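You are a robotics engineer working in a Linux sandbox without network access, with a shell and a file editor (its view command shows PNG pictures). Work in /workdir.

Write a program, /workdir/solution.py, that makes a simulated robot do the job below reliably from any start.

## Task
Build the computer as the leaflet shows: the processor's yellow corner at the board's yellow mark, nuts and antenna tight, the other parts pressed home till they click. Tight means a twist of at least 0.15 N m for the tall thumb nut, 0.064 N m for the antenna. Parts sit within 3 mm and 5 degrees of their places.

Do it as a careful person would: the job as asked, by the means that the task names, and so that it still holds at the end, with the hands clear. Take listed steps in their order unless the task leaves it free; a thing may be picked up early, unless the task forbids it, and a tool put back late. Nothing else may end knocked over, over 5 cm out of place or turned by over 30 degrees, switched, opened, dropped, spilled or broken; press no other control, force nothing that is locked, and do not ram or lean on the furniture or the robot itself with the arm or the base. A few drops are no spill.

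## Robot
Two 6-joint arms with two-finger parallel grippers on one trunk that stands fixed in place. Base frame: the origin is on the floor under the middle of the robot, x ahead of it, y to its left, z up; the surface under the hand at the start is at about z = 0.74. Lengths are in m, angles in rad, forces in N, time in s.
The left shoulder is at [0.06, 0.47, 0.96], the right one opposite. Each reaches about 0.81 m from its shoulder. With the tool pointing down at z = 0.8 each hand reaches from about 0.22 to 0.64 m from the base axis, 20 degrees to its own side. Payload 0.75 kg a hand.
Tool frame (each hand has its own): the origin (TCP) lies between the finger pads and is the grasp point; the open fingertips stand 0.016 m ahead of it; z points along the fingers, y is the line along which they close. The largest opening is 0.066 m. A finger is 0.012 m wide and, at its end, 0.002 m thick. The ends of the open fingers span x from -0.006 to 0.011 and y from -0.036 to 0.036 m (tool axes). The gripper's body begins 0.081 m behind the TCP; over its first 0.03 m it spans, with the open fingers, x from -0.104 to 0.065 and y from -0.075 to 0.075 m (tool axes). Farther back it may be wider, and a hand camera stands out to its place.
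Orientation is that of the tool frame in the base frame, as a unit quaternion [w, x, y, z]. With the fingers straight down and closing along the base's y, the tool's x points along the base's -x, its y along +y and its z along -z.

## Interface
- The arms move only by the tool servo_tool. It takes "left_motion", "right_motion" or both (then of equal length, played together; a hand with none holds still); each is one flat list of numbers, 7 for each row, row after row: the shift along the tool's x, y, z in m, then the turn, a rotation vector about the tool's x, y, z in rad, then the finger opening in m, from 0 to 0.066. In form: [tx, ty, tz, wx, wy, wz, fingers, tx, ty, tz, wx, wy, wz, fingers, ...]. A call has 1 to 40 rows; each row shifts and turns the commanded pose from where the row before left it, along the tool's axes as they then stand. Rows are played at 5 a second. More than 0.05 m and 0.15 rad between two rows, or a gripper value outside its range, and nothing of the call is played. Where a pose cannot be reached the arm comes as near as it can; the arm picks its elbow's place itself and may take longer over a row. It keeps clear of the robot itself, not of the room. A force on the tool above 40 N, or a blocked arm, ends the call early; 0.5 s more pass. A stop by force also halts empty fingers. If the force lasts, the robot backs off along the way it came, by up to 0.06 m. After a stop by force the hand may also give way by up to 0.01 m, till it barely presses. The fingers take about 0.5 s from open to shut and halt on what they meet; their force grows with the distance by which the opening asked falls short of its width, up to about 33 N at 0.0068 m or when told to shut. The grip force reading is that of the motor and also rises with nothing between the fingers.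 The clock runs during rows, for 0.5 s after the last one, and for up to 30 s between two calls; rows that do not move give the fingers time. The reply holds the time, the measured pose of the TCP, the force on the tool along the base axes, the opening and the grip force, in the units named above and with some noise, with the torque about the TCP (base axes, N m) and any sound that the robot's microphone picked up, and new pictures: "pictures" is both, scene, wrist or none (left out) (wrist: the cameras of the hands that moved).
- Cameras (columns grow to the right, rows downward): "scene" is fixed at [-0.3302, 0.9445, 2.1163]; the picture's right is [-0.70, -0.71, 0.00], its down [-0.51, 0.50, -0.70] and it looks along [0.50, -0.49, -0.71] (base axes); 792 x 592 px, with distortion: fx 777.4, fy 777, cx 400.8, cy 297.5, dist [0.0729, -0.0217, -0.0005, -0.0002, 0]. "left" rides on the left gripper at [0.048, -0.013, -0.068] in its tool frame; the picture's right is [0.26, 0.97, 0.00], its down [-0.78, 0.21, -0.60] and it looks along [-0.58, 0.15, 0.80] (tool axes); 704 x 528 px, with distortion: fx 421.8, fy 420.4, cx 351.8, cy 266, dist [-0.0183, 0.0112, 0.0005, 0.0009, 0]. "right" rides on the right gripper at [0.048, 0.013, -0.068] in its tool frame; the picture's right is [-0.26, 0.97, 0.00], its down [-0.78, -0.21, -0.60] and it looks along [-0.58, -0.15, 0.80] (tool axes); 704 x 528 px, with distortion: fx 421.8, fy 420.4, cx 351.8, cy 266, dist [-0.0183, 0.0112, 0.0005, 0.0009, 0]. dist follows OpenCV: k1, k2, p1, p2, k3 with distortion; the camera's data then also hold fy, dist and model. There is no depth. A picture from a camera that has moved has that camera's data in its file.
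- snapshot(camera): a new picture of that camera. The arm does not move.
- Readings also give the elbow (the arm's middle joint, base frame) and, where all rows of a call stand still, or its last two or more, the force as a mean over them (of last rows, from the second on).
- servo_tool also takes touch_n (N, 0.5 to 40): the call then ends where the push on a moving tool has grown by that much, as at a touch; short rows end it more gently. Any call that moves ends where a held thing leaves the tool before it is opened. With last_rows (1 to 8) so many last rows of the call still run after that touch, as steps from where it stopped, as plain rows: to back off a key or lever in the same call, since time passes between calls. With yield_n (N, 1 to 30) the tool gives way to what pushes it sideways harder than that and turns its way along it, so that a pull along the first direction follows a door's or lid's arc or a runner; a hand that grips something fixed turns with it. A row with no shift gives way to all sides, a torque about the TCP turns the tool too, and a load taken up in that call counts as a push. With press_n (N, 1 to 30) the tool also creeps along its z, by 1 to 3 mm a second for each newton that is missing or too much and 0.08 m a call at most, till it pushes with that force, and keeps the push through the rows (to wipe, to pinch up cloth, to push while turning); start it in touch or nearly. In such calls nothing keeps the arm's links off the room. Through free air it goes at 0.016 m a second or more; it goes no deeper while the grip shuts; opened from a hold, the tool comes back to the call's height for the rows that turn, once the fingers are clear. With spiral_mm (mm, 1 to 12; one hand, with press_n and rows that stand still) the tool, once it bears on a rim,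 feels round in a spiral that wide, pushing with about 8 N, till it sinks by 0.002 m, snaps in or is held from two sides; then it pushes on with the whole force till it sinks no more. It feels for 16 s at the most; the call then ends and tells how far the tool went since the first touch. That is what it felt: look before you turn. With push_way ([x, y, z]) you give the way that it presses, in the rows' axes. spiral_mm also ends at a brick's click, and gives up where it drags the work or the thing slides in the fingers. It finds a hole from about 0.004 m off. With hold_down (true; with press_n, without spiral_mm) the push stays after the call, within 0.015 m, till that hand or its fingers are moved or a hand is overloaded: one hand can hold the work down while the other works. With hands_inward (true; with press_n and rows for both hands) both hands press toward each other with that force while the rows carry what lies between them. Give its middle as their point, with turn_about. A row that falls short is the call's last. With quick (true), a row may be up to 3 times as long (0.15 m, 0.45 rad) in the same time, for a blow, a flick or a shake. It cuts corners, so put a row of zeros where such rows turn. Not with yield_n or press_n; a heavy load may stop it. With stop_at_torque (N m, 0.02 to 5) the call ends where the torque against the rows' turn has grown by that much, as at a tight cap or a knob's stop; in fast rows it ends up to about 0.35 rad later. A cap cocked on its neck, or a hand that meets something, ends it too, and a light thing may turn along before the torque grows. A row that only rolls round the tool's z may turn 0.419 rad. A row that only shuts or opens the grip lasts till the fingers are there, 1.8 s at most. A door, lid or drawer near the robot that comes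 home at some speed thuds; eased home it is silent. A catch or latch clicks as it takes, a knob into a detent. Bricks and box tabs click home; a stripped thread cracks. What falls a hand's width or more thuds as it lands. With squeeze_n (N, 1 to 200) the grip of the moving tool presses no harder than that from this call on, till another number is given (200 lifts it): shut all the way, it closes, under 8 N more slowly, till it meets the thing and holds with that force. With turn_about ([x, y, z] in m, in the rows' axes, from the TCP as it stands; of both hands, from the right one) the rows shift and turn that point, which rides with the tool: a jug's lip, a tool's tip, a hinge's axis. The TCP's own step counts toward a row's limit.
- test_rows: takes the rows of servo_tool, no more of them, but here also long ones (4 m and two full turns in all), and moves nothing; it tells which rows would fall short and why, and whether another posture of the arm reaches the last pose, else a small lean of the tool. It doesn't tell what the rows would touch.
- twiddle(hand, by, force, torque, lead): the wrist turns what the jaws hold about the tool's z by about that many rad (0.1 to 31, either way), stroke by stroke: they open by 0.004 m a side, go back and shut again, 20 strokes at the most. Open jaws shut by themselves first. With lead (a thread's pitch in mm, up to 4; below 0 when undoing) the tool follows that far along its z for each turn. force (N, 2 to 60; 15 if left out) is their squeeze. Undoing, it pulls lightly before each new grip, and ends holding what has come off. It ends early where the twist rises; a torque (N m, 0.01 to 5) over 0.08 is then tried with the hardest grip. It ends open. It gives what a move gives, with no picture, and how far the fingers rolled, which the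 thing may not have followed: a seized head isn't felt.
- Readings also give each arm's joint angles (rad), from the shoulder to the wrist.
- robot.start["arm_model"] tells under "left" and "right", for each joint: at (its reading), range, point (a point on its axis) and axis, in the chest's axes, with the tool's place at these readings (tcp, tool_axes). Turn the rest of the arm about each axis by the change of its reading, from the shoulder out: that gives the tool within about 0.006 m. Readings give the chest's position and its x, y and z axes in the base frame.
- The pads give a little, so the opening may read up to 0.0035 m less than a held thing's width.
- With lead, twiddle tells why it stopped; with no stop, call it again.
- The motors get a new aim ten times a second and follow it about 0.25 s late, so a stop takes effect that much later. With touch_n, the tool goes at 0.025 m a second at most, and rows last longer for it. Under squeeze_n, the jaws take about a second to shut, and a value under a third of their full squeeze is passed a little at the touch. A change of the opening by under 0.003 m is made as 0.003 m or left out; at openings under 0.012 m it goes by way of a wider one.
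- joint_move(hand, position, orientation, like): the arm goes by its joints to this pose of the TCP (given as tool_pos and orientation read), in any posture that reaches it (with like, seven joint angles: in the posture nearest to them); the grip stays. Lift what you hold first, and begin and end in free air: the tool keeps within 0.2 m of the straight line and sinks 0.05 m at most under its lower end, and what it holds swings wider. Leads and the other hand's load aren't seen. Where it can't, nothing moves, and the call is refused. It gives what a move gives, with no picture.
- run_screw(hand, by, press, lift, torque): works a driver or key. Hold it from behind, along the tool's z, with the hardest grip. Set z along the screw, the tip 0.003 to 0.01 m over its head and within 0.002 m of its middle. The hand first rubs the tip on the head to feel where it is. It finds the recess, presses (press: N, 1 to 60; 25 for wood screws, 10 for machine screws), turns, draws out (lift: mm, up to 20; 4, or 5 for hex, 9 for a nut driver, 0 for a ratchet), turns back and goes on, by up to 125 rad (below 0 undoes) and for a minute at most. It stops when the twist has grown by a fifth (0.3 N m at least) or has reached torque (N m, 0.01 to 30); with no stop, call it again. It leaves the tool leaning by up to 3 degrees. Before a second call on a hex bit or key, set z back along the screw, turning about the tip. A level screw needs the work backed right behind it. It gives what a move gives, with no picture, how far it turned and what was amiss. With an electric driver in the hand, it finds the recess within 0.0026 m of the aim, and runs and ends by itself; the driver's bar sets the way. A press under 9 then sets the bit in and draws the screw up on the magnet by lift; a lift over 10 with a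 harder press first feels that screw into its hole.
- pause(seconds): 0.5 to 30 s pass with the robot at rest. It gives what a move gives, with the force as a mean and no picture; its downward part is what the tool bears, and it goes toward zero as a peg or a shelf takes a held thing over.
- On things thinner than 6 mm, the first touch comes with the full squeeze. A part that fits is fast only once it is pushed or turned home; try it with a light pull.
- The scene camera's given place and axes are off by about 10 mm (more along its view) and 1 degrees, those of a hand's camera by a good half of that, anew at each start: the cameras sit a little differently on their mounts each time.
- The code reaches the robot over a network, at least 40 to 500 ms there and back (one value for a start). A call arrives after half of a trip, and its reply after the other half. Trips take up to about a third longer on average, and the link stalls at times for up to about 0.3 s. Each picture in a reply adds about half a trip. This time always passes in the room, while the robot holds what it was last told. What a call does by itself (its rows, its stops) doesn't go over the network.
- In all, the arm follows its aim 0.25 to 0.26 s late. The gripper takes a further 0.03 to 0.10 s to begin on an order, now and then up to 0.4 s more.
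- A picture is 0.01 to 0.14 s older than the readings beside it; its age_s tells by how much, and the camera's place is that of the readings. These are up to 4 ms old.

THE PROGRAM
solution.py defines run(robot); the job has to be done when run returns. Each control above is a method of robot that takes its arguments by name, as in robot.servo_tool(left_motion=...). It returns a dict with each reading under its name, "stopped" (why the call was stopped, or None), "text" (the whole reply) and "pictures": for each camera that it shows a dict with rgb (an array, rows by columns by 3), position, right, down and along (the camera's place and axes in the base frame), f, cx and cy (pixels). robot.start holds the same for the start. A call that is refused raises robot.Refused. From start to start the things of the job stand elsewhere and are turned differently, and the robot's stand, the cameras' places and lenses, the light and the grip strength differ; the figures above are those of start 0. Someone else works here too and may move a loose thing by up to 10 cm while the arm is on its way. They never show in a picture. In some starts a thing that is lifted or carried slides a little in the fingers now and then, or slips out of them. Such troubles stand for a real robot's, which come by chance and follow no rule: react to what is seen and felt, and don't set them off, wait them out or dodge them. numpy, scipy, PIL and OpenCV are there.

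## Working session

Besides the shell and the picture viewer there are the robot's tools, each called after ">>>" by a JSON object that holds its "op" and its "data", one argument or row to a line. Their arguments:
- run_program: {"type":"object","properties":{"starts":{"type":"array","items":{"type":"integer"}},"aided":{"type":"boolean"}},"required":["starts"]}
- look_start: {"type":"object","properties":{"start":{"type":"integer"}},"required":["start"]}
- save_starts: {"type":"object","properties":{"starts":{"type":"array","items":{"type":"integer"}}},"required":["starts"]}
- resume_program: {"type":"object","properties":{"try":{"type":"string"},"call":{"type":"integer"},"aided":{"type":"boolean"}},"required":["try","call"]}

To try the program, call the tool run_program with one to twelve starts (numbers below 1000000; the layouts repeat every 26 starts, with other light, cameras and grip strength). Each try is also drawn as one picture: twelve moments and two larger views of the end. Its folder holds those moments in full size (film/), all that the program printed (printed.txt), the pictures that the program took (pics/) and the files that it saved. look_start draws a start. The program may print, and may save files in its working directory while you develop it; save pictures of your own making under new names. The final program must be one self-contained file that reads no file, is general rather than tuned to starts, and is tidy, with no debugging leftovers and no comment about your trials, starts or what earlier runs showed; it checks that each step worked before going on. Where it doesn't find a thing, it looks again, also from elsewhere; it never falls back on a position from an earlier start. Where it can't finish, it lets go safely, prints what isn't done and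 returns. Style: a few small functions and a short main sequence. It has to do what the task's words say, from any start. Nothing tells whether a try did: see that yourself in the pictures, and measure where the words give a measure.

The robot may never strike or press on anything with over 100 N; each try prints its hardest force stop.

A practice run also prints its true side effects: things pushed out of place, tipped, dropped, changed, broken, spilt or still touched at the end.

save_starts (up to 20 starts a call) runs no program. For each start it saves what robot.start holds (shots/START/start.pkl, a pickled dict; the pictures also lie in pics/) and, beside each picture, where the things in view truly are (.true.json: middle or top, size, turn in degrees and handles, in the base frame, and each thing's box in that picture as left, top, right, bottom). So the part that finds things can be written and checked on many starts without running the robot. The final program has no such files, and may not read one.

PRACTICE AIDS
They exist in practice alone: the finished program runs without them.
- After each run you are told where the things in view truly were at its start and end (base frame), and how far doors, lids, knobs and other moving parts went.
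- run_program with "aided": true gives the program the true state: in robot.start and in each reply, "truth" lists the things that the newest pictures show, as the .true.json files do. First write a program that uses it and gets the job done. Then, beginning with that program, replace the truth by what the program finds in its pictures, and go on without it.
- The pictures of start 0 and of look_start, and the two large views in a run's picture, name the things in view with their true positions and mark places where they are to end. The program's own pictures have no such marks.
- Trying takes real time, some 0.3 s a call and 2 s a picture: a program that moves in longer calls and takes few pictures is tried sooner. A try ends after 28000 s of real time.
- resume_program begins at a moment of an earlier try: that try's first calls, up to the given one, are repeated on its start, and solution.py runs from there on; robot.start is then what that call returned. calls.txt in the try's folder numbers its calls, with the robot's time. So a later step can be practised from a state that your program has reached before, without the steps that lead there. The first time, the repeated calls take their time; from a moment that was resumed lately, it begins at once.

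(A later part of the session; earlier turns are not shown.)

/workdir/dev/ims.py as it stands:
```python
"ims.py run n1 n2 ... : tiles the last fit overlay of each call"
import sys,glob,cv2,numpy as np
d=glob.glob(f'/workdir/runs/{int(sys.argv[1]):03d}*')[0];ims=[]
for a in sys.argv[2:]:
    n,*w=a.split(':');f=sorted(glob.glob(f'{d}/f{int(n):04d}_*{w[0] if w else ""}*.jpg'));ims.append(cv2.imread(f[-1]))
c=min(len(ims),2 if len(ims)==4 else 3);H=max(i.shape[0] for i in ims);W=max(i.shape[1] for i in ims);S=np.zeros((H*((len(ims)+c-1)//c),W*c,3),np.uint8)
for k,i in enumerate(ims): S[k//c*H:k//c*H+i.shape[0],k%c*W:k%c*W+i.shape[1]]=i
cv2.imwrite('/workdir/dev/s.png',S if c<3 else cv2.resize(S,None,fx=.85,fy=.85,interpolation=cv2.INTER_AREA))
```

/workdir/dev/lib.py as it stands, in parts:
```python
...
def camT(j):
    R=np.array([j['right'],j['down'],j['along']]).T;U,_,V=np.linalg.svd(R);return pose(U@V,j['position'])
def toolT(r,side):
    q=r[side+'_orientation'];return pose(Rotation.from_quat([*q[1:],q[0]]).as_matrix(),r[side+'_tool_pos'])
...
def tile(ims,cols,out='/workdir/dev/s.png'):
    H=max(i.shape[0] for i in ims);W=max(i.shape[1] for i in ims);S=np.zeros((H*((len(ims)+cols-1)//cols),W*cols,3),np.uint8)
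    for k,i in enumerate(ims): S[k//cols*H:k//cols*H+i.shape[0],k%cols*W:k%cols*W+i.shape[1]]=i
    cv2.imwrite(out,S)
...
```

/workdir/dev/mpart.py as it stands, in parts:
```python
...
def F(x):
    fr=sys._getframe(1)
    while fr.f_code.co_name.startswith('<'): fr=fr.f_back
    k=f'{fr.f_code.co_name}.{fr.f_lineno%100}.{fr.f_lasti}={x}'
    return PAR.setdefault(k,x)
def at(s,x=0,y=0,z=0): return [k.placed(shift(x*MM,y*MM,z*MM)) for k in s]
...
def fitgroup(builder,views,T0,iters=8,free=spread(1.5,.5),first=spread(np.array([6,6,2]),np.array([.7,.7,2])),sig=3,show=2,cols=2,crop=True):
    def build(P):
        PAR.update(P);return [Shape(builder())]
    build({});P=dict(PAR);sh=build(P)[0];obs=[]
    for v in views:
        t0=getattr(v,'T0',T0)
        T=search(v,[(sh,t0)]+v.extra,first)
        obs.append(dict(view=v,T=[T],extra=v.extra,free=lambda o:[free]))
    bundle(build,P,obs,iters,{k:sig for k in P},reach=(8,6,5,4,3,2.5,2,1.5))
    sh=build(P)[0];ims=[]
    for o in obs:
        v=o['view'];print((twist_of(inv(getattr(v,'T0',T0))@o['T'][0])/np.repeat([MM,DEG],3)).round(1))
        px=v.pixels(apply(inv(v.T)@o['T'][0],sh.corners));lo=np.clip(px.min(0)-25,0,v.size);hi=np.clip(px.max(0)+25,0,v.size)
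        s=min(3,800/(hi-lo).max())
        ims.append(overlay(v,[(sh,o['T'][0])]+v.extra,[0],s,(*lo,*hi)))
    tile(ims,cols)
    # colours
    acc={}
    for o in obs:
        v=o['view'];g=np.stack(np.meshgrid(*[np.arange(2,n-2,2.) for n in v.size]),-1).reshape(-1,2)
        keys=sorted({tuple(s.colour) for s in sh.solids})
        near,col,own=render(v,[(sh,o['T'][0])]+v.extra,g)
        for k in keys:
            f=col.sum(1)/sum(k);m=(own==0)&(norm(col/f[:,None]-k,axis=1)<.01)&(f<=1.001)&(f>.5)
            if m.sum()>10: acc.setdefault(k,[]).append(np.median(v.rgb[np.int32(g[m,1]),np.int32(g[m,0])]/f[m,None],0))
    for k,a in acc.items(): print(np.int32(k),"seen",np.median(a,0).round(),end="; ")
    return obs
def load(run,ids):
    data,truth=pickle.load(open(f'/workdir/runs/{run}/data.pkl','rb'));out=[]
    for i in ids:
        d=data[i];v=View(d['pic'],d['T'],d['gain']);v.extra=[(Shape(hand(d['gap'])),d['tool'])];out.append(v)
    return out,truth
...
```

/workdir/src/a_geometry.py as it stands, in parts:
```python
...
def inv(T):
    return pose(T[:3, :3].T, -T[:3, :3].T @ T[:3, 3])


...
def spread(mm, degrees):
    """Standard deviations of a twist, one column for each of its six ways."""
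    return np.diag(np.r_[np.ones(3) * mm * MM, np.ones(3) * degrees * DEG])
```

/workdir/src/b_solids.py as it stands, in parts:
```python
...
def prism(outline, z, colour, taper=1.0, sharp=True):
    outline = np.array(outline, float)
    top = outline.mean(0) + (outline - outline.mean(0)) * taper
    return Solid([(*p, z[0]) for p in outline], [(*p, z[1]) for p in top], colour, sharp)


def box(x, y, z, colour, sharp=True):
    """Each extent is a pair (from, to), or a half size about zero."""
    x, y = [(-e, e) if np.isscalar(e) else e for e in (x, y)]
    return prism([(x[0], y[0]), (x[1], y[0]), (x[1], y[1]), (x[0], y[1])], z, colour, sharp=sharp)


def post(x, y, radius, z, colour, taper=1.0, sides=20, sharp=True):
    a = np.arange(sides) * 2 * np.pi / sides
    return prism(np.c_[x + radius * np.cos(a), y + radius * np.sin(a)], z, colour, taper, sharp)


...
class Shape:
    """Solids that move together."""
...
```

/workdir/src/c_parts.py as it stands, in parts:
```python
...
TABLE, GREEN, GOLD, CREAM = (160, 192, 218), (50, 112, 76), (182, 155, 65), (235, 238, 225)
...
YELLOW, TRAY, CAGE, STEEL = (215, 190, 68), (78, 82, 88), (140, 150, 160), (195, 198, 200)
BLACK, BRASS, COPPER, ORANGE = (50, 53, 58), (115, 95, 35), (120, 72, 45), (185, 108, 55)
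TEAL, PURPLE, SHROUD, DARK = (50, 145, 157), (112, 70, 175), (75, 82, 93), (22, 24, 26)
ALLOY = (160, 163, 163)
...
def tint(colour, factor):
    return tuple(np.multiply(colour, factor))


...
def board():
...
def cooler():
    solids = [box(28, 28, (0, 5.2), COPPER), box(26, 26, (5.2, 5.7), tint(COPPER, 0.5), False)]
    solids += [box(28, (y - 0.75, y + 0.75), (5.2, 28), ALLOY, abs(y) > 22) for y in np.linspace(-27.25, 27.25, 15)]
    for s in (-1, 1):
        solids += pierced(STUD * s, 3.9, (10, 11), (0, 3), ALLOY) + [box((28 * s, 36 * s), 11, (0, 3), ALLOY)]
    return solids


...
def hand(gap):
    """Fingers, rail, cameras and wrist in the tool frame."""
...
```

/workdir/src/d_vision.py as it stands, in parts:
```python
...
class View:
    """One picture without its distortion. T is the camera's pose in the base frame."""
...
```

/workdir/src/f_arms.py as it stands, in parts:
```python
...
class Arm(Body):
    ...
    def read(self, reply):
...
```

```bash
cd /workdir && cat dev/plan_plot.py dev/lay.py; python3 dev/plan_plot.py; python3 - <<'E'
import pickle
L=pickle.load(open('/workdir/dev/lay.pkl','rb'));print(type(L),L[6])
E
```

```text
exec(open('/workdir/dev/mpart.py').read())
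F=lambda x:x
LAY=pickle.load(open('/workdir/dev/lay.pkl','rb'))
SH={k:Shape(f()) for k,f in dict(memory=memory_rack,drive=drive_rack,fan=fan,holder=holder,cooler=cooler,cards=card_rack,proc=pedestal,sink=heat_sink,nut0=nut,nut1=nut,board=board).items()}
def plot(L,label='',extra=(),s=300):
    im=np.full((int(.75*s),int(1.2*s),3),255,np.uint8);P=lambda p:np.int32(np.c_[(.66-p[:,1])*s,(.88-p[:,0])*s]*16)
    for y in (.47,-.47): cv2.circle(im,tuple(P(np.array([[.06,y]]))[0]),int(.58*s*16),(200,200,200),1,cv2.LINE_AA,4)
    for k,T,c in [(k,T,(0,0,0)) for k,T in L.items()]+list(extra):
        lo,hi=SH[k].low,SH[k].high;cv2.polylines(im,[P(apply(T,[(lo[0],lo[1],0),(hi[0],lo[1],0),(hi[0],hi[1],0),(lo[0],hi[1],0)]))],True,c,1,cv2.LINE_AA,4)
        if k=='board':
            for p in P(apply(T,[(.046,0,0),(-.046,0,0),(-.14,-.155,0)])): cv2.circle(im,tuple(p),30,c,-1,cv2.LINE_AA,4)
    cv2.putText(im,str(label),(2,12),0,.45,(0,0,255),1);im[-1]=im[:,-1]=0;return im
if __name__=='__main__': tile([plot(L,s) for s,L in LAY.items()],5)
exec(open('/workdir/dev/mpart.py').read())
F=lambda x:x
import json
out={}
for s in range(26):
    st=pickle.load(open(f'shots/{s}/start.pkl','rb'));p=st['pictures']['scene']
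    truth=json.load(open(f'shots/{s}/pics/000_scene.true.json'));truth=truth['things'] if isinstance(truth,dict) else truth
    W=World();cam=Body(W,'scene');cam.put(None,camT(p),spread(np.array([10,10,20]),1));v=View(p,camT(p),1.0,cam)
    px=np.stack(np.meshgrid(*[np.arange(4,n,8) for n in v.size]),-1).reshape(-1,2);x,y,_=v.ground(px,0).T
    c=v.rgb[px[:,1],px[:,0]][(x>.2)&(x<.8)&(abs(y)<.65)];c=c[c.sum(1)>.7*np.percentile(c.sum(1),85)];v.rgb*=np.float32(np.array(TABLE)/np.median(c,0))
    names=[t['name'] for t in truth]
    if len(names)<16: print(s,'missing',16-len(names))
    L={};mem=sorted([t for t in truth if 'memory' in t['name']],key=lambda t:t['centre'][1])
    G={'memory':(memory_rack()+sum([at(memory(RED if 'red' in t['name'] else WHITE),0,y*19,5) for t,y in zip(mem,(-3,-1,1,3))],[]),tpose(truth,'memory')),
    'drive':(drive_rack()+at(drive(),0,24,4)+at(drive(),0,-24,4),tpose(truth,'teal drive')),'fan':(fan(),tpose(truth,'cooler fan')),
    'holder':(holder()+at(flash(),0,30,4)+at(antenna(),0,-30,15),tpose(truth,'flash stick','antenna')),'cooler':(cooler(),tpose(truth,'cooler')),
    'cards':(card_rack()+at(graphics_card(),26,0,5)+at(sound_card(),-36,0,5),tpose(truth,'card')@shift(.0112,0,0)),
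    'proc':(pedestal()+at(processor(),0,0,16),tpose(truth,'processor')),'sink':(heat_sink(),tpose(truth,'heat sink'))}
    for i,t in enumerate(t for t in truth if 'nut' in t['name']): G[f'nut{i}']=(nut(),on_table(*t['centre'][:2],0))
    bs={}
    for k,(sol,T) in G.items(): bs[k]=Body(W,k,sol);bs[k].put(None,T,planar(1,.6));L[k]=T
    q=[round(W.fit(v,b),2) for b in bs.values()]
    B=Body(W,'board',board());v.T=cam.pose();B.put(None,spot(v,B.shape,np.arange(-45,46,15)*DEG,[])[0][1],planar(25,6));qb=W.fit(v,B,least=.2)
    L['board']=B.pose();out[s]=L
    print(s,B.pose()[:2,3],round(yaw_of(B.pose())/DEG),round(qb,2),''.join(t['name'][0] for t in mem),*q)
pickle.dump(out,open('dev/lay.pkl','wb'))
<class 'dict'> {'memory': array([[ 0.9961947 , -0.08715574,  0.        ,  0.424     ],
       [ 0.08715574,  0.9961947 ,  0.        ,  0.2945    ],
       [ 0.        ,  0.        ,  1.        ,  0.74      ],
       [ 0.        ,  0.        ,  0.        ,  1.        ]]), 'drive': array([[ 0.95105652, -0.30901699,  0.        ,  0.5225    ],
       [ 0.30901699,  0.95105652,  0.        , -0.246     ],
       [ 0.        ,  0.        ,  1.        ,  0.74      ],
       [ 0.        ,  0.        ,  0.        ,  1.        ]]), 'fan': array([[ 0.98480775,  0.17364818,  0.        ,  0.594     ],
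       [-0.17364818,  0.98480775,  0.        ,  0.478     ],
       [ 0.        ,  0.        ,  1.        ,  0.74      ],
       [ 0.        ,  0.        ,  0.        ,  1.        ]]), 'holder': array([[ 0.8480481 , -0.52991926,  0.        ,  0.396     ],
       [ 0.52991926,  0.8480481 ,  0.        , -0.2205    ],
       [ 0.        ,  0.        ,  1.        ,  0.74      ],
       [ 0.        ,  0.        ,  0.        ,  1.        ]]), 'cooler': array([[ 0.9945219 ,  0.10452846,  0.        ,  0.605     ],
       [-0.10452846,  0.9945219 ,  0.        ,  0.324     ],
       [ 0.        ,  0.        ,  1.        ,  0.74      ],
       [ 0.        ,  0.        ,  0.        ,  1.        ]]), 'cards': array([[ 0.99756405,  0.06975647,  0.        ,  0.65667272],
       [-0.06975647,  0.99756405,  0.        , -0.31028127],
       [ 0.        ,  0.        ,  1.        ,  0.74      ],
       [ 0.        ,  0.        ,  0.        ,  1.        ]]), 'proc': array([[ 0.95105652,  0.30901699,  0.        ,  0.645     ],
       [-0.30901699,  0.95105652,  0.        ,  0.212     ],
       [ 0.        ,  0.        ,  1.        ,  0.74      ],
       [ 0.        ,  0.        ,  0.        ,  1.        ]]), 'sink': array([[ 0.99939083,  0.0348995 ,  0.        ,  0.476     ],
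       [-0.0348995 ,  0.99939083,  0.        , -0.349     ],
       [ 0.        ,  0.        ,  1.        ,  0.74      ],
       [ 0.        ,  0.        ,  0.        ,  1.        ]]), 'nut0': array([[1.   , 0.   , 0.   , 0.641],
       [0.   , 1.   , 0.   , 0.413],
       [0.   , 0.   , 1.   , 0.74 ],
       [0.   , 0.   , 0.   , 1.   ]]), 'nut1': array([[1.  , 0.  , 0.  , 0.49],
       [0.  , 1.  , 0.  , 0.41],
       [0.  , 0.  , 1.  , 0.74],
       [0.  , 0.  , 0.  , 1.  ]]), 'board': array([[ 0.99999877,  0.00156862,  0.        ,  0.57530525],
       [-0.00156862,  0.99999877,  0.        ,  0.04067893],
       [ 0.        ,  0.        ,  1.        ,  0.74      ],
       [ 0.        ,  0.        ,  0.        ,  1.        ]])}
```

View /workdir/dev/s.png

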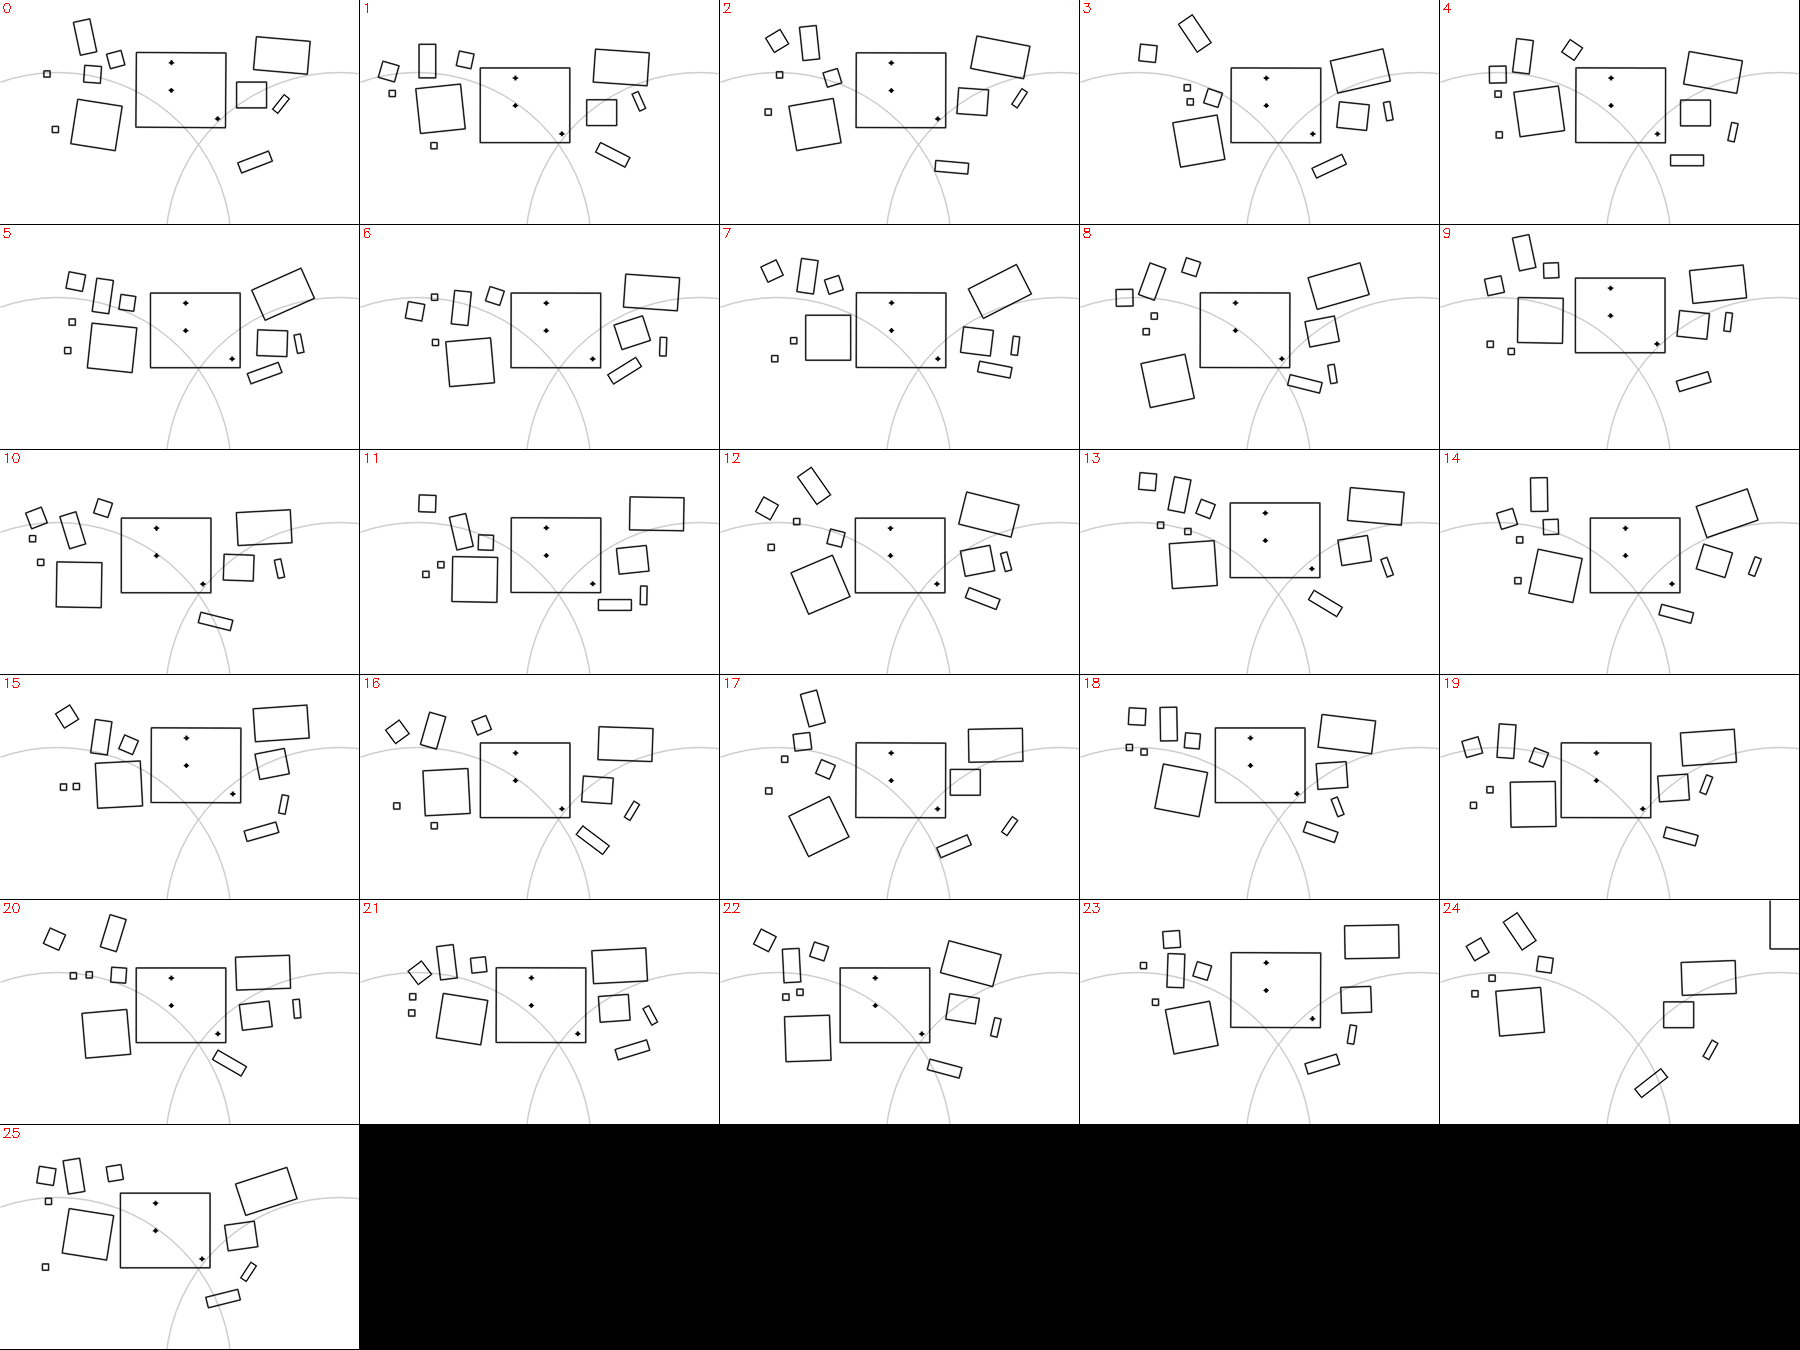

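```bash
cd /workdir && grep -v "stops so far" runs/020_start6/printed.txt | sed -n '/===== fan/,/kept 463/p' | cut -c1-220 | head -50; grep -n "spiral\|sank" runs/020_start6/printed.txt | cut -c1-700; grep -n "snap" runs/020_start6/printed.txt | cut -c1-300
```

```text
===== fan
   . plan fan 0.2458 [  0.5   0.   22.8   0.  -10.    0. ] 0.0 [ 0.04  0.78  1.39 -0.08  0.82  0.25] [-0.96  0.74  1.27  0.14  1.08 -1.08] 0.0031 0.0042
shut # 375 p [600.7 476.8 761.5] lag [-1.  5. -2. -1.  0.  0.] F [-0.7 -0.5  3.6] gap 54.9
lifted # 376 p [598.4 476.3 783.8] lag [ -1. -26.  -2.   1.   0.   0.] F [ 0.4 -0.2 -7.2] gap 54.9
cooler fan [230.3 423.2  32. ] est-true [ 6.2 -0.5 -1.5] -100.0 1
== kept 377 picked t 614.2
== kept 398 lined t 642.1
[-0.1  0.6  1.5  0.4  0.2  0.1]
>> peck 400 [ 0.6 -0.  -0.4 -0.1 -0.3  0.3] [ 0.3  0.2 -0.2 -0.2 -0.2  0.3] 0.42 F [ 0.8 -0.7 11.7] [-1.7  1.6 66.3] [ 2.1 -1.3 -2.5] -86.0 0
>> 3 402 [ 0.2  0.2 -0.1 -0.2 -0.2  0.4] [ 0.1  0.2 -0.1 -0.3 -0.1  0.3] 0.42 F [-6.2 10.1 10. ] [-1.7  1.7 66.3] [ 1.9 -1.3 -2.3] -86.0 0
  ! 404 servo_tool {'pictures': 'wrist'} None ['heard: snap']
>> 8 404 [-0.2  0.5 -0.3 -0.1  0.4  0.3] [-0.5  0.9 -0.9 -0.2  0.2  0.1] 0.43 F [-5.7  9.8 18.3] [-2.7  2.8 65.3] [ 2.4 -1.7 -2.2] -86.0 0
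>> 13 406 [-0.4  1.1 -1.   0.3  0.3  0.1] [-0.5  1.  -0.9  0.  -0.1  0.1] 0.43 F [-9.4 15.9 26.8] [-2.8  2.8 65.3] [ 2.4 -1.6 -2.2] -86.0 0
>> 18 408 [-0.7  1.  -1.1  0.2  0.3  0.2] [-0.6  1.  -0.8  0.  -0.   0.1] 0.42 F [ 1.4 -1.1  1.8] [-2.6  2.8 65.3] [ 2.1 -1.7 -2.1] -86.0 0
>> 23 410 [-0.5  1.1 -1.   0.2  0.4  0.2] [-0.6  1.  -0.9  0.  -0.   0.1] 0.44 F [-6.5 13.3 21.3] [-2.7  2.7 65.3] [ 2.3 -1.6 -2.1] -86.0 0
>> 28 412 [-0.8  0.9 -1.  -0.1  0.3  0.1] [-0.6  1.  -0.8 -0.1  0.   0.1] 0.43 F [ 0.6 -1.   1.4] [-2.6  2.7 65.3] [ 2.1 -1.6 -2.1] -86.0 0
>> left at [-0.5  0.9 -1.2 -0.4 -0.2  0. ] cooler fan [-2.6  2.7 65.3] est-true [ 2.2 -1.6 -2.5] -86.0 0
== kept 416 placed t 671.1
===== white memory stick
   . plan white memory stick 0.4882 [ 8.   0.  38.4  0.  15.   0. ] 180.0 [-0.4   0.66  1.58 -0.17  1.17 -0.41] [-1.06  0.92  1.    0.23  1.15  1.94] 0.0069 0.0052
shut # 426 p [437.7 274.9 782.2] lag [ 0.  5. -2.  1.  0.  0.] F [-6.1  2.9  1.3] gap 5.9
lifted # 427 p [436.  275.  808.1] lag [  0. -26.  -2.   1.   0.   0.] F [ 1.3 -1.  -7.1] gap 5.9
white memory stick [ 53.9 231.1  49.9] est-true [ 3.7 -1.6 -1.2] -85.0 0
== kept 428 picked t 688.0
== kept 445 lined t 714.1
[ 0.3 -0.3  8.1 -0.1 -0.1 -0.1]
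>> peck 447 [-0.4  0.7  4.6  0.4  0.   0.4] [-0.3  0.2  4.1 -0.4  0.2  0.2] 0.48 F [ 0.5 -3.6  5.3] [ -2.1 -56.8  44.3] [ 0.4 -1.6 -2.2] 94.0 0
>> 3 449 [-0.3  0.2  2.8 -0.3  0.3  0.1] [-0.4  0.2  2.7 -0.3  0.4  0.2] 0.5 F [ 3.7 -5.6  2.4] [ -2.1 -56.8  43.3] [ 0.4 -1.5 -2.6] 93.0 0
>> 8 451 [-0.3 -0.   0.7  0.5 -0.2  0.2] [-0.4 -0.1  0.7  0.5 -0.1  0.1] 0.49 F [0.8 0.8 9.6] [ -2.  -56.7  41.3] [ 0.5 -1.  -2.6] 94.0 1
>> 13 453 [ 0.2 -0.6 -2.1  0.6 -0.7  0.4] [ 0.1 -0.3 -2.1  1.  -0.5  0. ] 0.51 F [ 4.3 -0.8 19.4] [ -2.  -56.8  38.3] [ 0.1 -0.6 -2.4] 94.0 2
>> 18 455 [ 0.3 -0.7 -2.2  0.5 -1.   0.5] [ 0.2 -0.3 -2.2  0.8 -0.7  0. ] 0.51 F [ 3.7  6.  34.4] [ -3.  -56.9  38.3] [ 1.1 -0.5 -2.5] 94.0 2
>> 23 457 [ 0.4 -0.3 -2.3  0.7 -0.7 -0. ] [ 0.1 -0.3 -2.2  1.  -0.5  0. ] 0.51 F [ 2.5 -3.9  0. ] [ -2.7 -56.8  38.3] [ 0.8 -0.6 -2.5] 94.0 2
>> 28 459 [ 0.2  0.  -2.4  0.5 -0.9  0.1] [ 0.1 -0.2 -2.3  0.4 -0.5  0. ] 0.5 F [-0.6  4.7 25.9] [ -1.9 -56.6  38.3] [ 0.  -1.1 -2.6] 94.0 1
>> left at [-0.1 -0.4 -3.3 10.1  1.8  1. ] white memory stick [ -4.5 -50.5  38.3] est-true [ 2.2 -3.8 -3.9] 94.0 1
== kept 463 placed t 746.1
167:  ! 503 servo_tool {'press_n': 10, 'spiral_mm': 3, 'push_way': [0.003921219762872677, 0.0047844253511036255, 0.9999808664717694]} stopped in row 10 (left hand): it sank and bears again, or is held from two sides; the commanded pose is now the measured one ['the left tool went since the first touch: [-0.0014, 0.0032, -0.0079]', 'stops so far: 12, the hardest at 50 N']
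169:>> spiral 504 [ 2.1  4.5 12.4 -0.7 -1.2  0.2] [ 2.1  4.5 12.3 -0.7 -1.1  0.2] 0.0 F [ 0.1 -1.   2.6] [-2.2 64.5 52.6] [ 2.1 -1.7 -2.3] -86.0 2
37:  ! 404 servo_tool {'pictures': 'wrist'} None ['heard: snap']
101:  ! 452 servo_tool {} None ['heard: snap', 'stops so far: 2, the hardest at 40 N']
```

```bash
cd /workdir && python3 dev/ims.py 20 441:memory 441:board 390:fan 416:fan
```

```text
(no output)
```

View /workdir/dev/s.png

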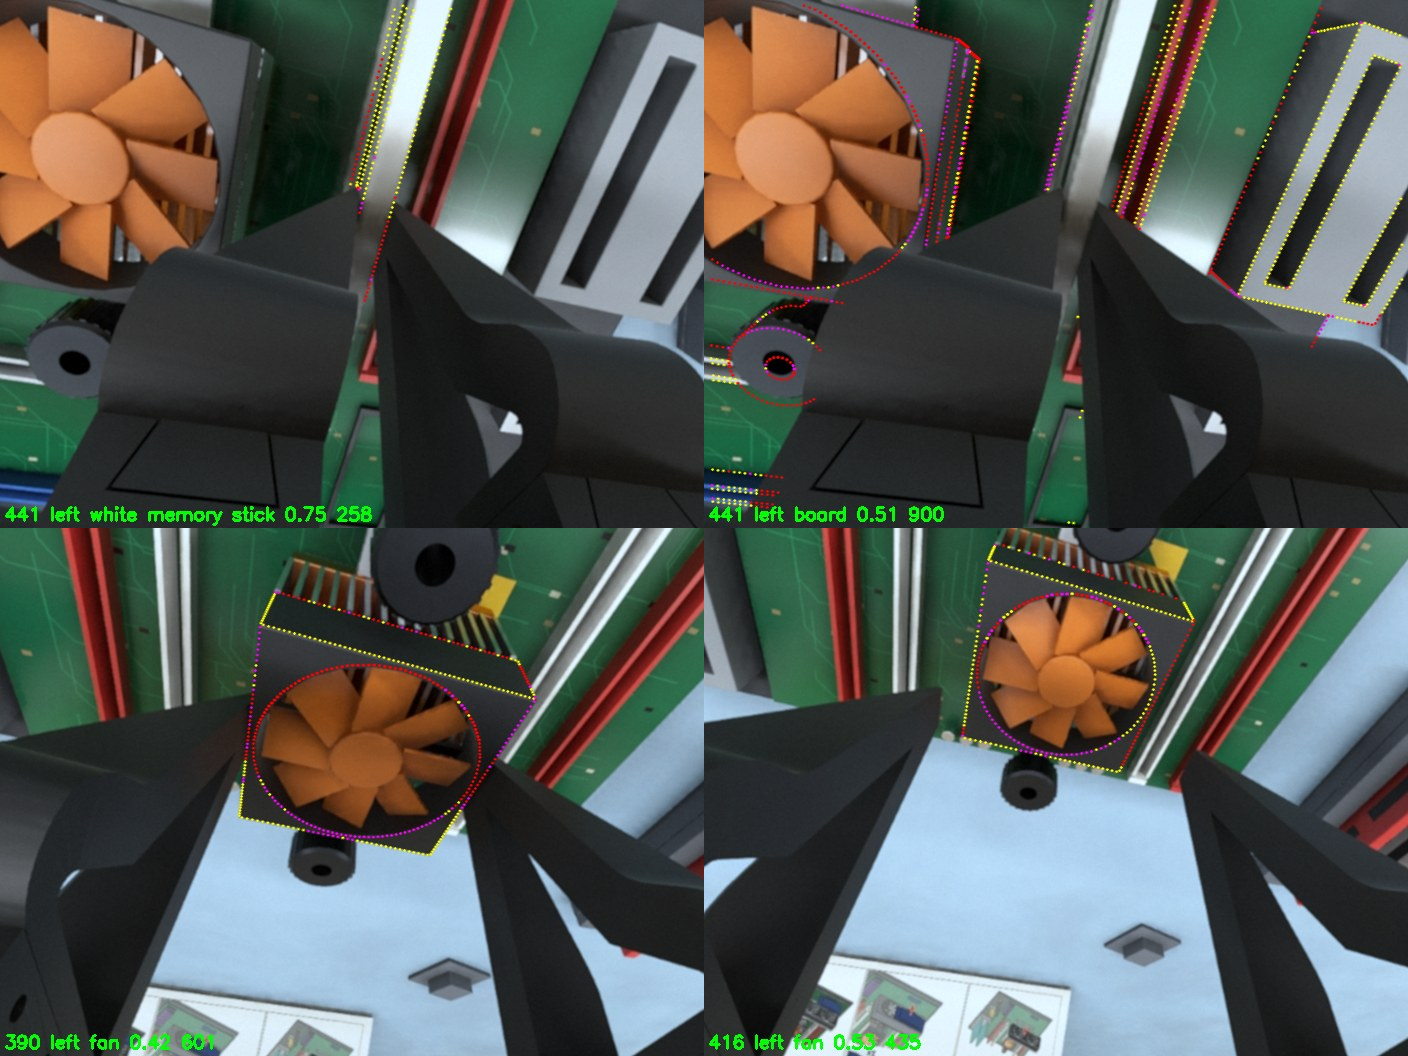

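```bash
cd /workdir && python3 - <<'E'
import pickle,glob,json
for run in ('017','020'):
    L=pickle.load(open(glob.glob(f'runs/{run}*')[0]+'/log.pkl','rb'))['log']
    seen={}
    for l in L:
        t=l['r'].get('truth')
        if not t: continue
        t=t['things'] if isinstance(t,dict) else t
        for x in t:
            if 'frame' in x['name'] or (abs(x['centre'][1]-.05)<.1 and x['centre'][0]<.46 and l['n']<470): seen.setdefault(x['name'],[]).append((l['n'],x))
    for k,v in seen.items(): print(run,v[-1][0],{a:b for a,b in v[-1][1].items() if a!='box'})
E
ls runs/020_start6/pics | head -5; cat runs/020_start6/pics/$(ls runs/020_start6/pics | grep json | head -1) | head -c 900; head -5 runs/020_start6/calls.txt | cut -c1-200; tail -3 runs/020_start6/calls.txt | cut -c1-200
```

```text
017 215 {'name': 'processor', 'centre': [0.382, 0.041, 0.766], 'size': [0.04, 0.04, 0.006], 'yaw': -87.0, 'tilt': 0, 'foot_top_z': [0.763, 0.769]}
017 215 {'name': 'computer test frame', 'centre': [0.34, 0.007, 0.762], 'size': [0.3, 0.25, 0.044], 'yaw': -87.0, 'tilt': 0, 'foot_top_z': [0.74, 0.784]}
017 215 {'name': 'cooler', 'centre': [0.382, 0.042, 0.783], 'size': [0.056, 0.112, 0.028], 'yaw': -87.0, 'tilt': 0, 'foot_top_z': [0.769, 0.797]}
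017 215 {'name': 'tall thumb nut', 'centre': [0.337, 0.039, 0.799], 'size': [0.021, 0.021, 0.04], 'yaw': 29.0, 'tilt': 0, 'foot_top_z': [0.779, 0.819]}
020 469 {'name': 'cooler', 'centre': [0.374, 0.066, 0.783], 'size': [0.056, 0.112, 0.028], 'yaw': -85.0, 'tilt': 0, 'foot_top_z': [0.769, 0.797]}
020 469 {'name': 'tall thumb nut', 'centre': [0.329, 0.062, 0.793], 'size': [0.021, 0.021, 0.04], 'yaw': 135.0, 'tilt': 0, 'foot_top_z': [0.773, 0.813]}
020 520 {'name': 'computer test frame', 'centre': [0.334, 0.027, 0.762], 'size': [0.3, 0.25, 0.044], 'yaw': -86.0, 'tilt': 0, 'foot_top_z': [0.74, 0.784]}
020 469 {'name': 'cooler fan', 'centre': [0.374, 0.066, 0.805], 'size': [0.056, 0.056, 0.016], 'yaw': -85.0, 'tilt': 0, 'foot_top_z': [0.797, 0.813]}
020 469 {'name': 'white memory stick', 'centre': [0.378, 0.008, 0.778], 'size': [0.007, 0.133, 0.036], 'yaw': 95.0, 'tilt': 1, 'foot_top_z': [0.76, 0.796]}
264_left.json
264_left.png
291_left.json
291_left.png
293_left.json
{"position": [0.4571, 0.0088, 0.8815], "right": [-0.8554, -0.5169, 0.0354], "down": [-0.3883, 0.6849, 0.6165], "along": [-0.343, 0.5136, -0.7865], "f": 421.8, "cx": 351.8, "cy": 266.0, "fy": 420.4, "dist": [-0.0183, 0.0112, 0.0005, 0.0009, 0], "model": "radial", "age_s": 0.047}1 2.8 s servo_tool
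2 4.1 s servo_tool
3 4.9 s servo_tool
4 6.8 s servo_tool
5 9.7 s servo_tool
518 835.0 s servo_tool
519 836.6 s servo_tool
520 837.4 s servo_tool
```

```bash
cd /workdir && cat > dev/refit.py <<'E'
"helpers: refit a model on the pictures of runs"
import glob,json
exec(open('/workdir/dev/mpart.py').read())
GAIN={}
def views(run,name,calls=None,cam=None):
    d=glob.glob(f'/workdir/runs/{run:03d}*')[0];D=pickle.load(open(d+'/log.pkl','rb'));out=[]
    for side in ('left','right'):
        if cam and cam!=side: continue
        ls=[l for l in D['log'] if l['args'].get('pictures')=='wrist' and side+'_motion' in l['args']]
        fs=sorted(glob.glob(f'{d}/pics/*_{side}.png'),key=lambda f:int(f.split('/')[-1].split('_')[0]))[-len(ls):] if ls else []
        for l,f in zip(ls,fs):
            fit=[x for x in D['fits'] if x['n']==l['n'] and x['cam']==side]
            mine=[x for x in fit if x['name']==name]
            if not mine or (calls and l['n'] not in calls): continue
            p=json.load(open(f[:-3]+'json'));p['rgb']=cv2.imread(f)[...,::-1]
            ks=glob.glob(d+'/k*.pkl');g=pickle.load(open(ks[0],'rb'))['gains'];g=g[sorted(g)[side=='right']]
            v=View(p,mine[-1]['T'],g);v.T0=mine[-1]['B'];v.n=l['n'];v.q=mine[-1]['share']
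            mount=inv(toolT(l['r'],side))@camT(p)
            v.extra=[(Shape(hand(l['r'][side+'_finger_gap']+.002)),v.T@inv(mount))];v.fits={x['name']:v.T@inv(x['T'])@x['B'] for x in fit};out.append(v)
    return out
E
cat > dev/t.py <<'E'
exec(open('/workdir/dev/refit.py').read())
def fan2():
    h=F(28);return [box(h,h,(0,16),BLACK),post(0,0,F(26),(16,16.05),DARK,sides=32),post(0,0,F(7),(F(10),16.1),ORANGE,sides=24)][:2]+[post(0,0,22,(16.05,16.1),ORANGE,sharp=False)]
V=views(20,'fan',[368,370,377,379,390,416]);fitgroup(fan2,V,None,cols=3,first=spread(.5,.3))
E
python3 dev/t.py
```

```text
q [0.6, 0.59, 0.53, 0.39, 0.38, 0.3]
fan2.3.14=28=28.94 fan2.3.82=26=26.99 fan2.3.134=7=7.00(±3.0) fan2.3.154=10=10.00(±3.0)
[ 2.5  0.9 -4.1  0.3 -0.1  0.1]
[ 2.2  0.6 -3.1  0.1 -0.   0.1]
[ 1.9  0.5 -2.3 -0.2  0.3 -0.1]
[ 1.8  0.5 -2.2 -0.2  0.3 -0.1]
[ 1.8  0.5 -2.2 -0.3  0.4 -0.1]
[ 1.3  0.7 -2.8  0.2  1.   0.1]
[22 24 26] seen [74. 58. 38.]; [50 53 58] seen [57. 60. 61.]; [185 108  55] seen [154.  87.  40.]; 
```

View /workdir/dev/s.png

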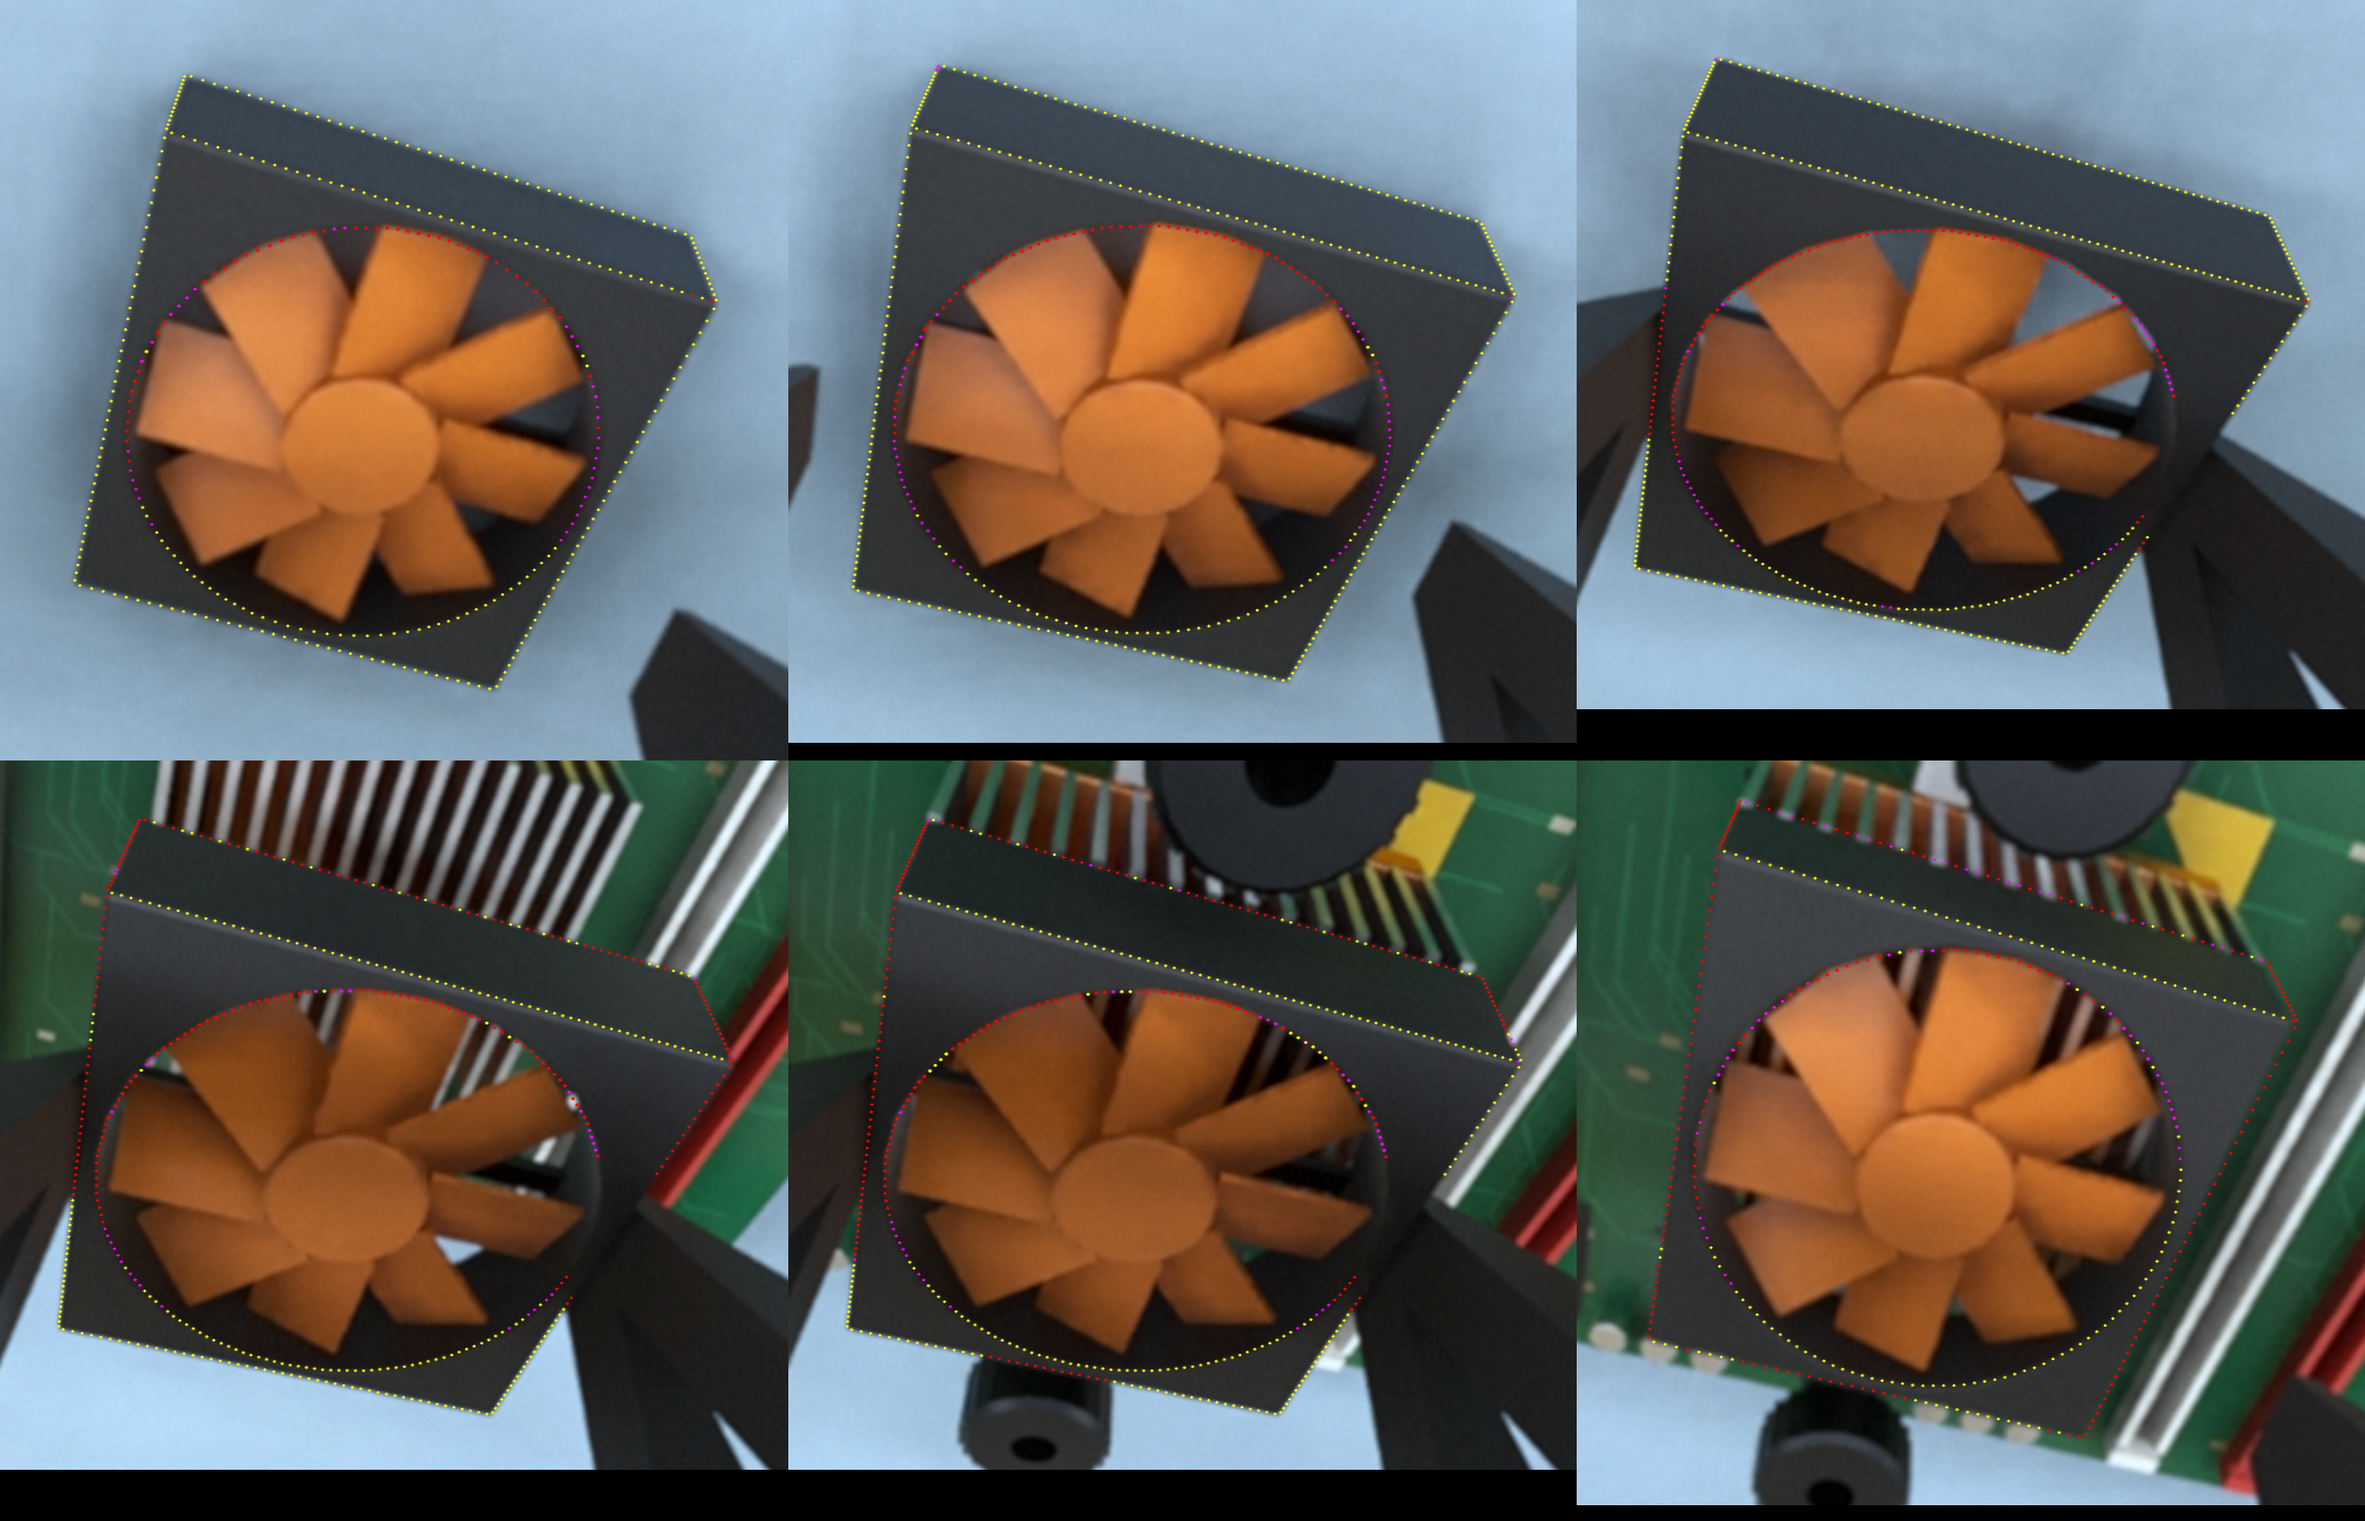

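```bash
cd /workdir && sed -i 's/s=min(3,800\/(hi-lo).max())/s=min(3,440\/(hi-lo).max())/' dev/mpart.py && cat > dev/t.py <<'E'
exec(open('/workdir/dev/refit.py').read())
def proc2():
    h,t,b=F(16.5),F(2),F(.5);a,c=F(15.5),F(4.3)
    return [box(20,20,(0,t),GREEN),box(h,h,(t,6-b),tint(GREEN,1.3),False),box(h,h,(6-b,6),ALLOY),prism([(-a,a),(-c,a),(-a,c)],(6,6.05),YELLOW)]
V=views(17,'processor')+views(16,'processor');print([(v.n,round(v.q,2)) for v in V])
V=[V[0],V[1],V[3],V[len(views(17,'processor'))-1]]
for v in V:
    if 'board' in v.fits: v.extra.append((Shape(board()),v.fits['board']))
fitgroup(proc2,V,None,cols=4,first=spread(.5,.3))
E
python3 dev/t.py; cp dev/s.png dev/s2.png; cat > dev/t.py <<'E'
exec(open('/workdir/dev/refit.py').read())
def nut2():
    r,u,b=F(10.2),F(30),F(.8)
    return [post(0,0,F(5.9),(0,u),BLACK),post(0,0,r,(u,40-b),BLACK),post(0,0,r,(40-b,40),BLACK,1-b/r),post(0,0,F(3),(40,40.05),DARK)]
V=views(20,'thumb nut');print([(v.n,round(v.q,2)) for v in V])
V=[V[1],V[3],V[5],V[-1]]
for v in V:
    if 'board' in v.fits: v.extra.append((Shape(board()+at(cooler(),0,0,28.4)),v.fits['board']))
fitgroup(nut2,V,None,cols=4,first=spread(.5,.3),free=spread(1.5,.2))
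a,b=cv2.imread('dev/s2.png'),cv2.imread('dev/s.png');tile([a,b],1)
E
python3 dev/t.py
```

```text
[(76, np.float64(0.57)), (78, np.float64(0.54)), (81, np.float64(0.6)), (82, np.float64(0.59)), (87, np.float64(0.6)), (74, np.float64(0.62)), (76, np.float64(0.59)), (78, np.float64(0.6)), (87, np.float64(0.57)), (97, np.float64(0.53)), (102, np.float64(0.64))]
q [0.38, 0.38, 0.42, 0.48]
proc2.3.14=16.5=16.35 proc2.3.34=2=2.06 proc2.3.54=0.5=0.01 proc2.3.78=15.5=14.46 proc2.3.98=4.3=4.39
[-1.  -0.   0.8 -1.  -0.5 -1.4]
[-0.9 -0.1  0.7 -1.1 -0.7 -1.4]
[-0.7 -0.1  0.6 -1.  -0.7 -1.1]
[-2.5 -0.5  3.3 -1.6  0.8 -0.8]
[ 50 112  76] seen [41. 71. 49.]; [ 65 145  98] seen [53. 92. 64.]; [160 163 163] seen [146. 146. 139.]; [215 190  68] seen [144. 117.  31.]; [(246, np.float64(0.65)), (248, np.float64(0.75)), (250, np.float64(0.68)), (261, np.float64(0.58)), (263, np.float64(0.45)), (265, np.float64(0.55)), (274, np.float64(0.57)), (280, np.float64(0.57)), (366, np.float64(0.84))]
q [0.52, 0.51, 0.43, 0.54]
nut2.3.14=10.2=10.49 nut2.3.34=30=29.21(±0.2) nut2.3.54=0.8=0.93 nut2.4.92=5.9=5.94 nut2.4.252=3=3.22
[ 0.3  0.2  0.1  0.1 -0.2 -0. ]
[ 0.3  0.3 -1.  -0.6  0.7  0.1]
[ 0.2  0.2 -0.8 -0.7  0.6  0.1]
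[ 0.3 -0.1  1.2 -0.1 -0.1  0.1]
[22 24 26] seen [3. 4. 4.]; [50 53 58] seen [37. 40. 42.]; 
```

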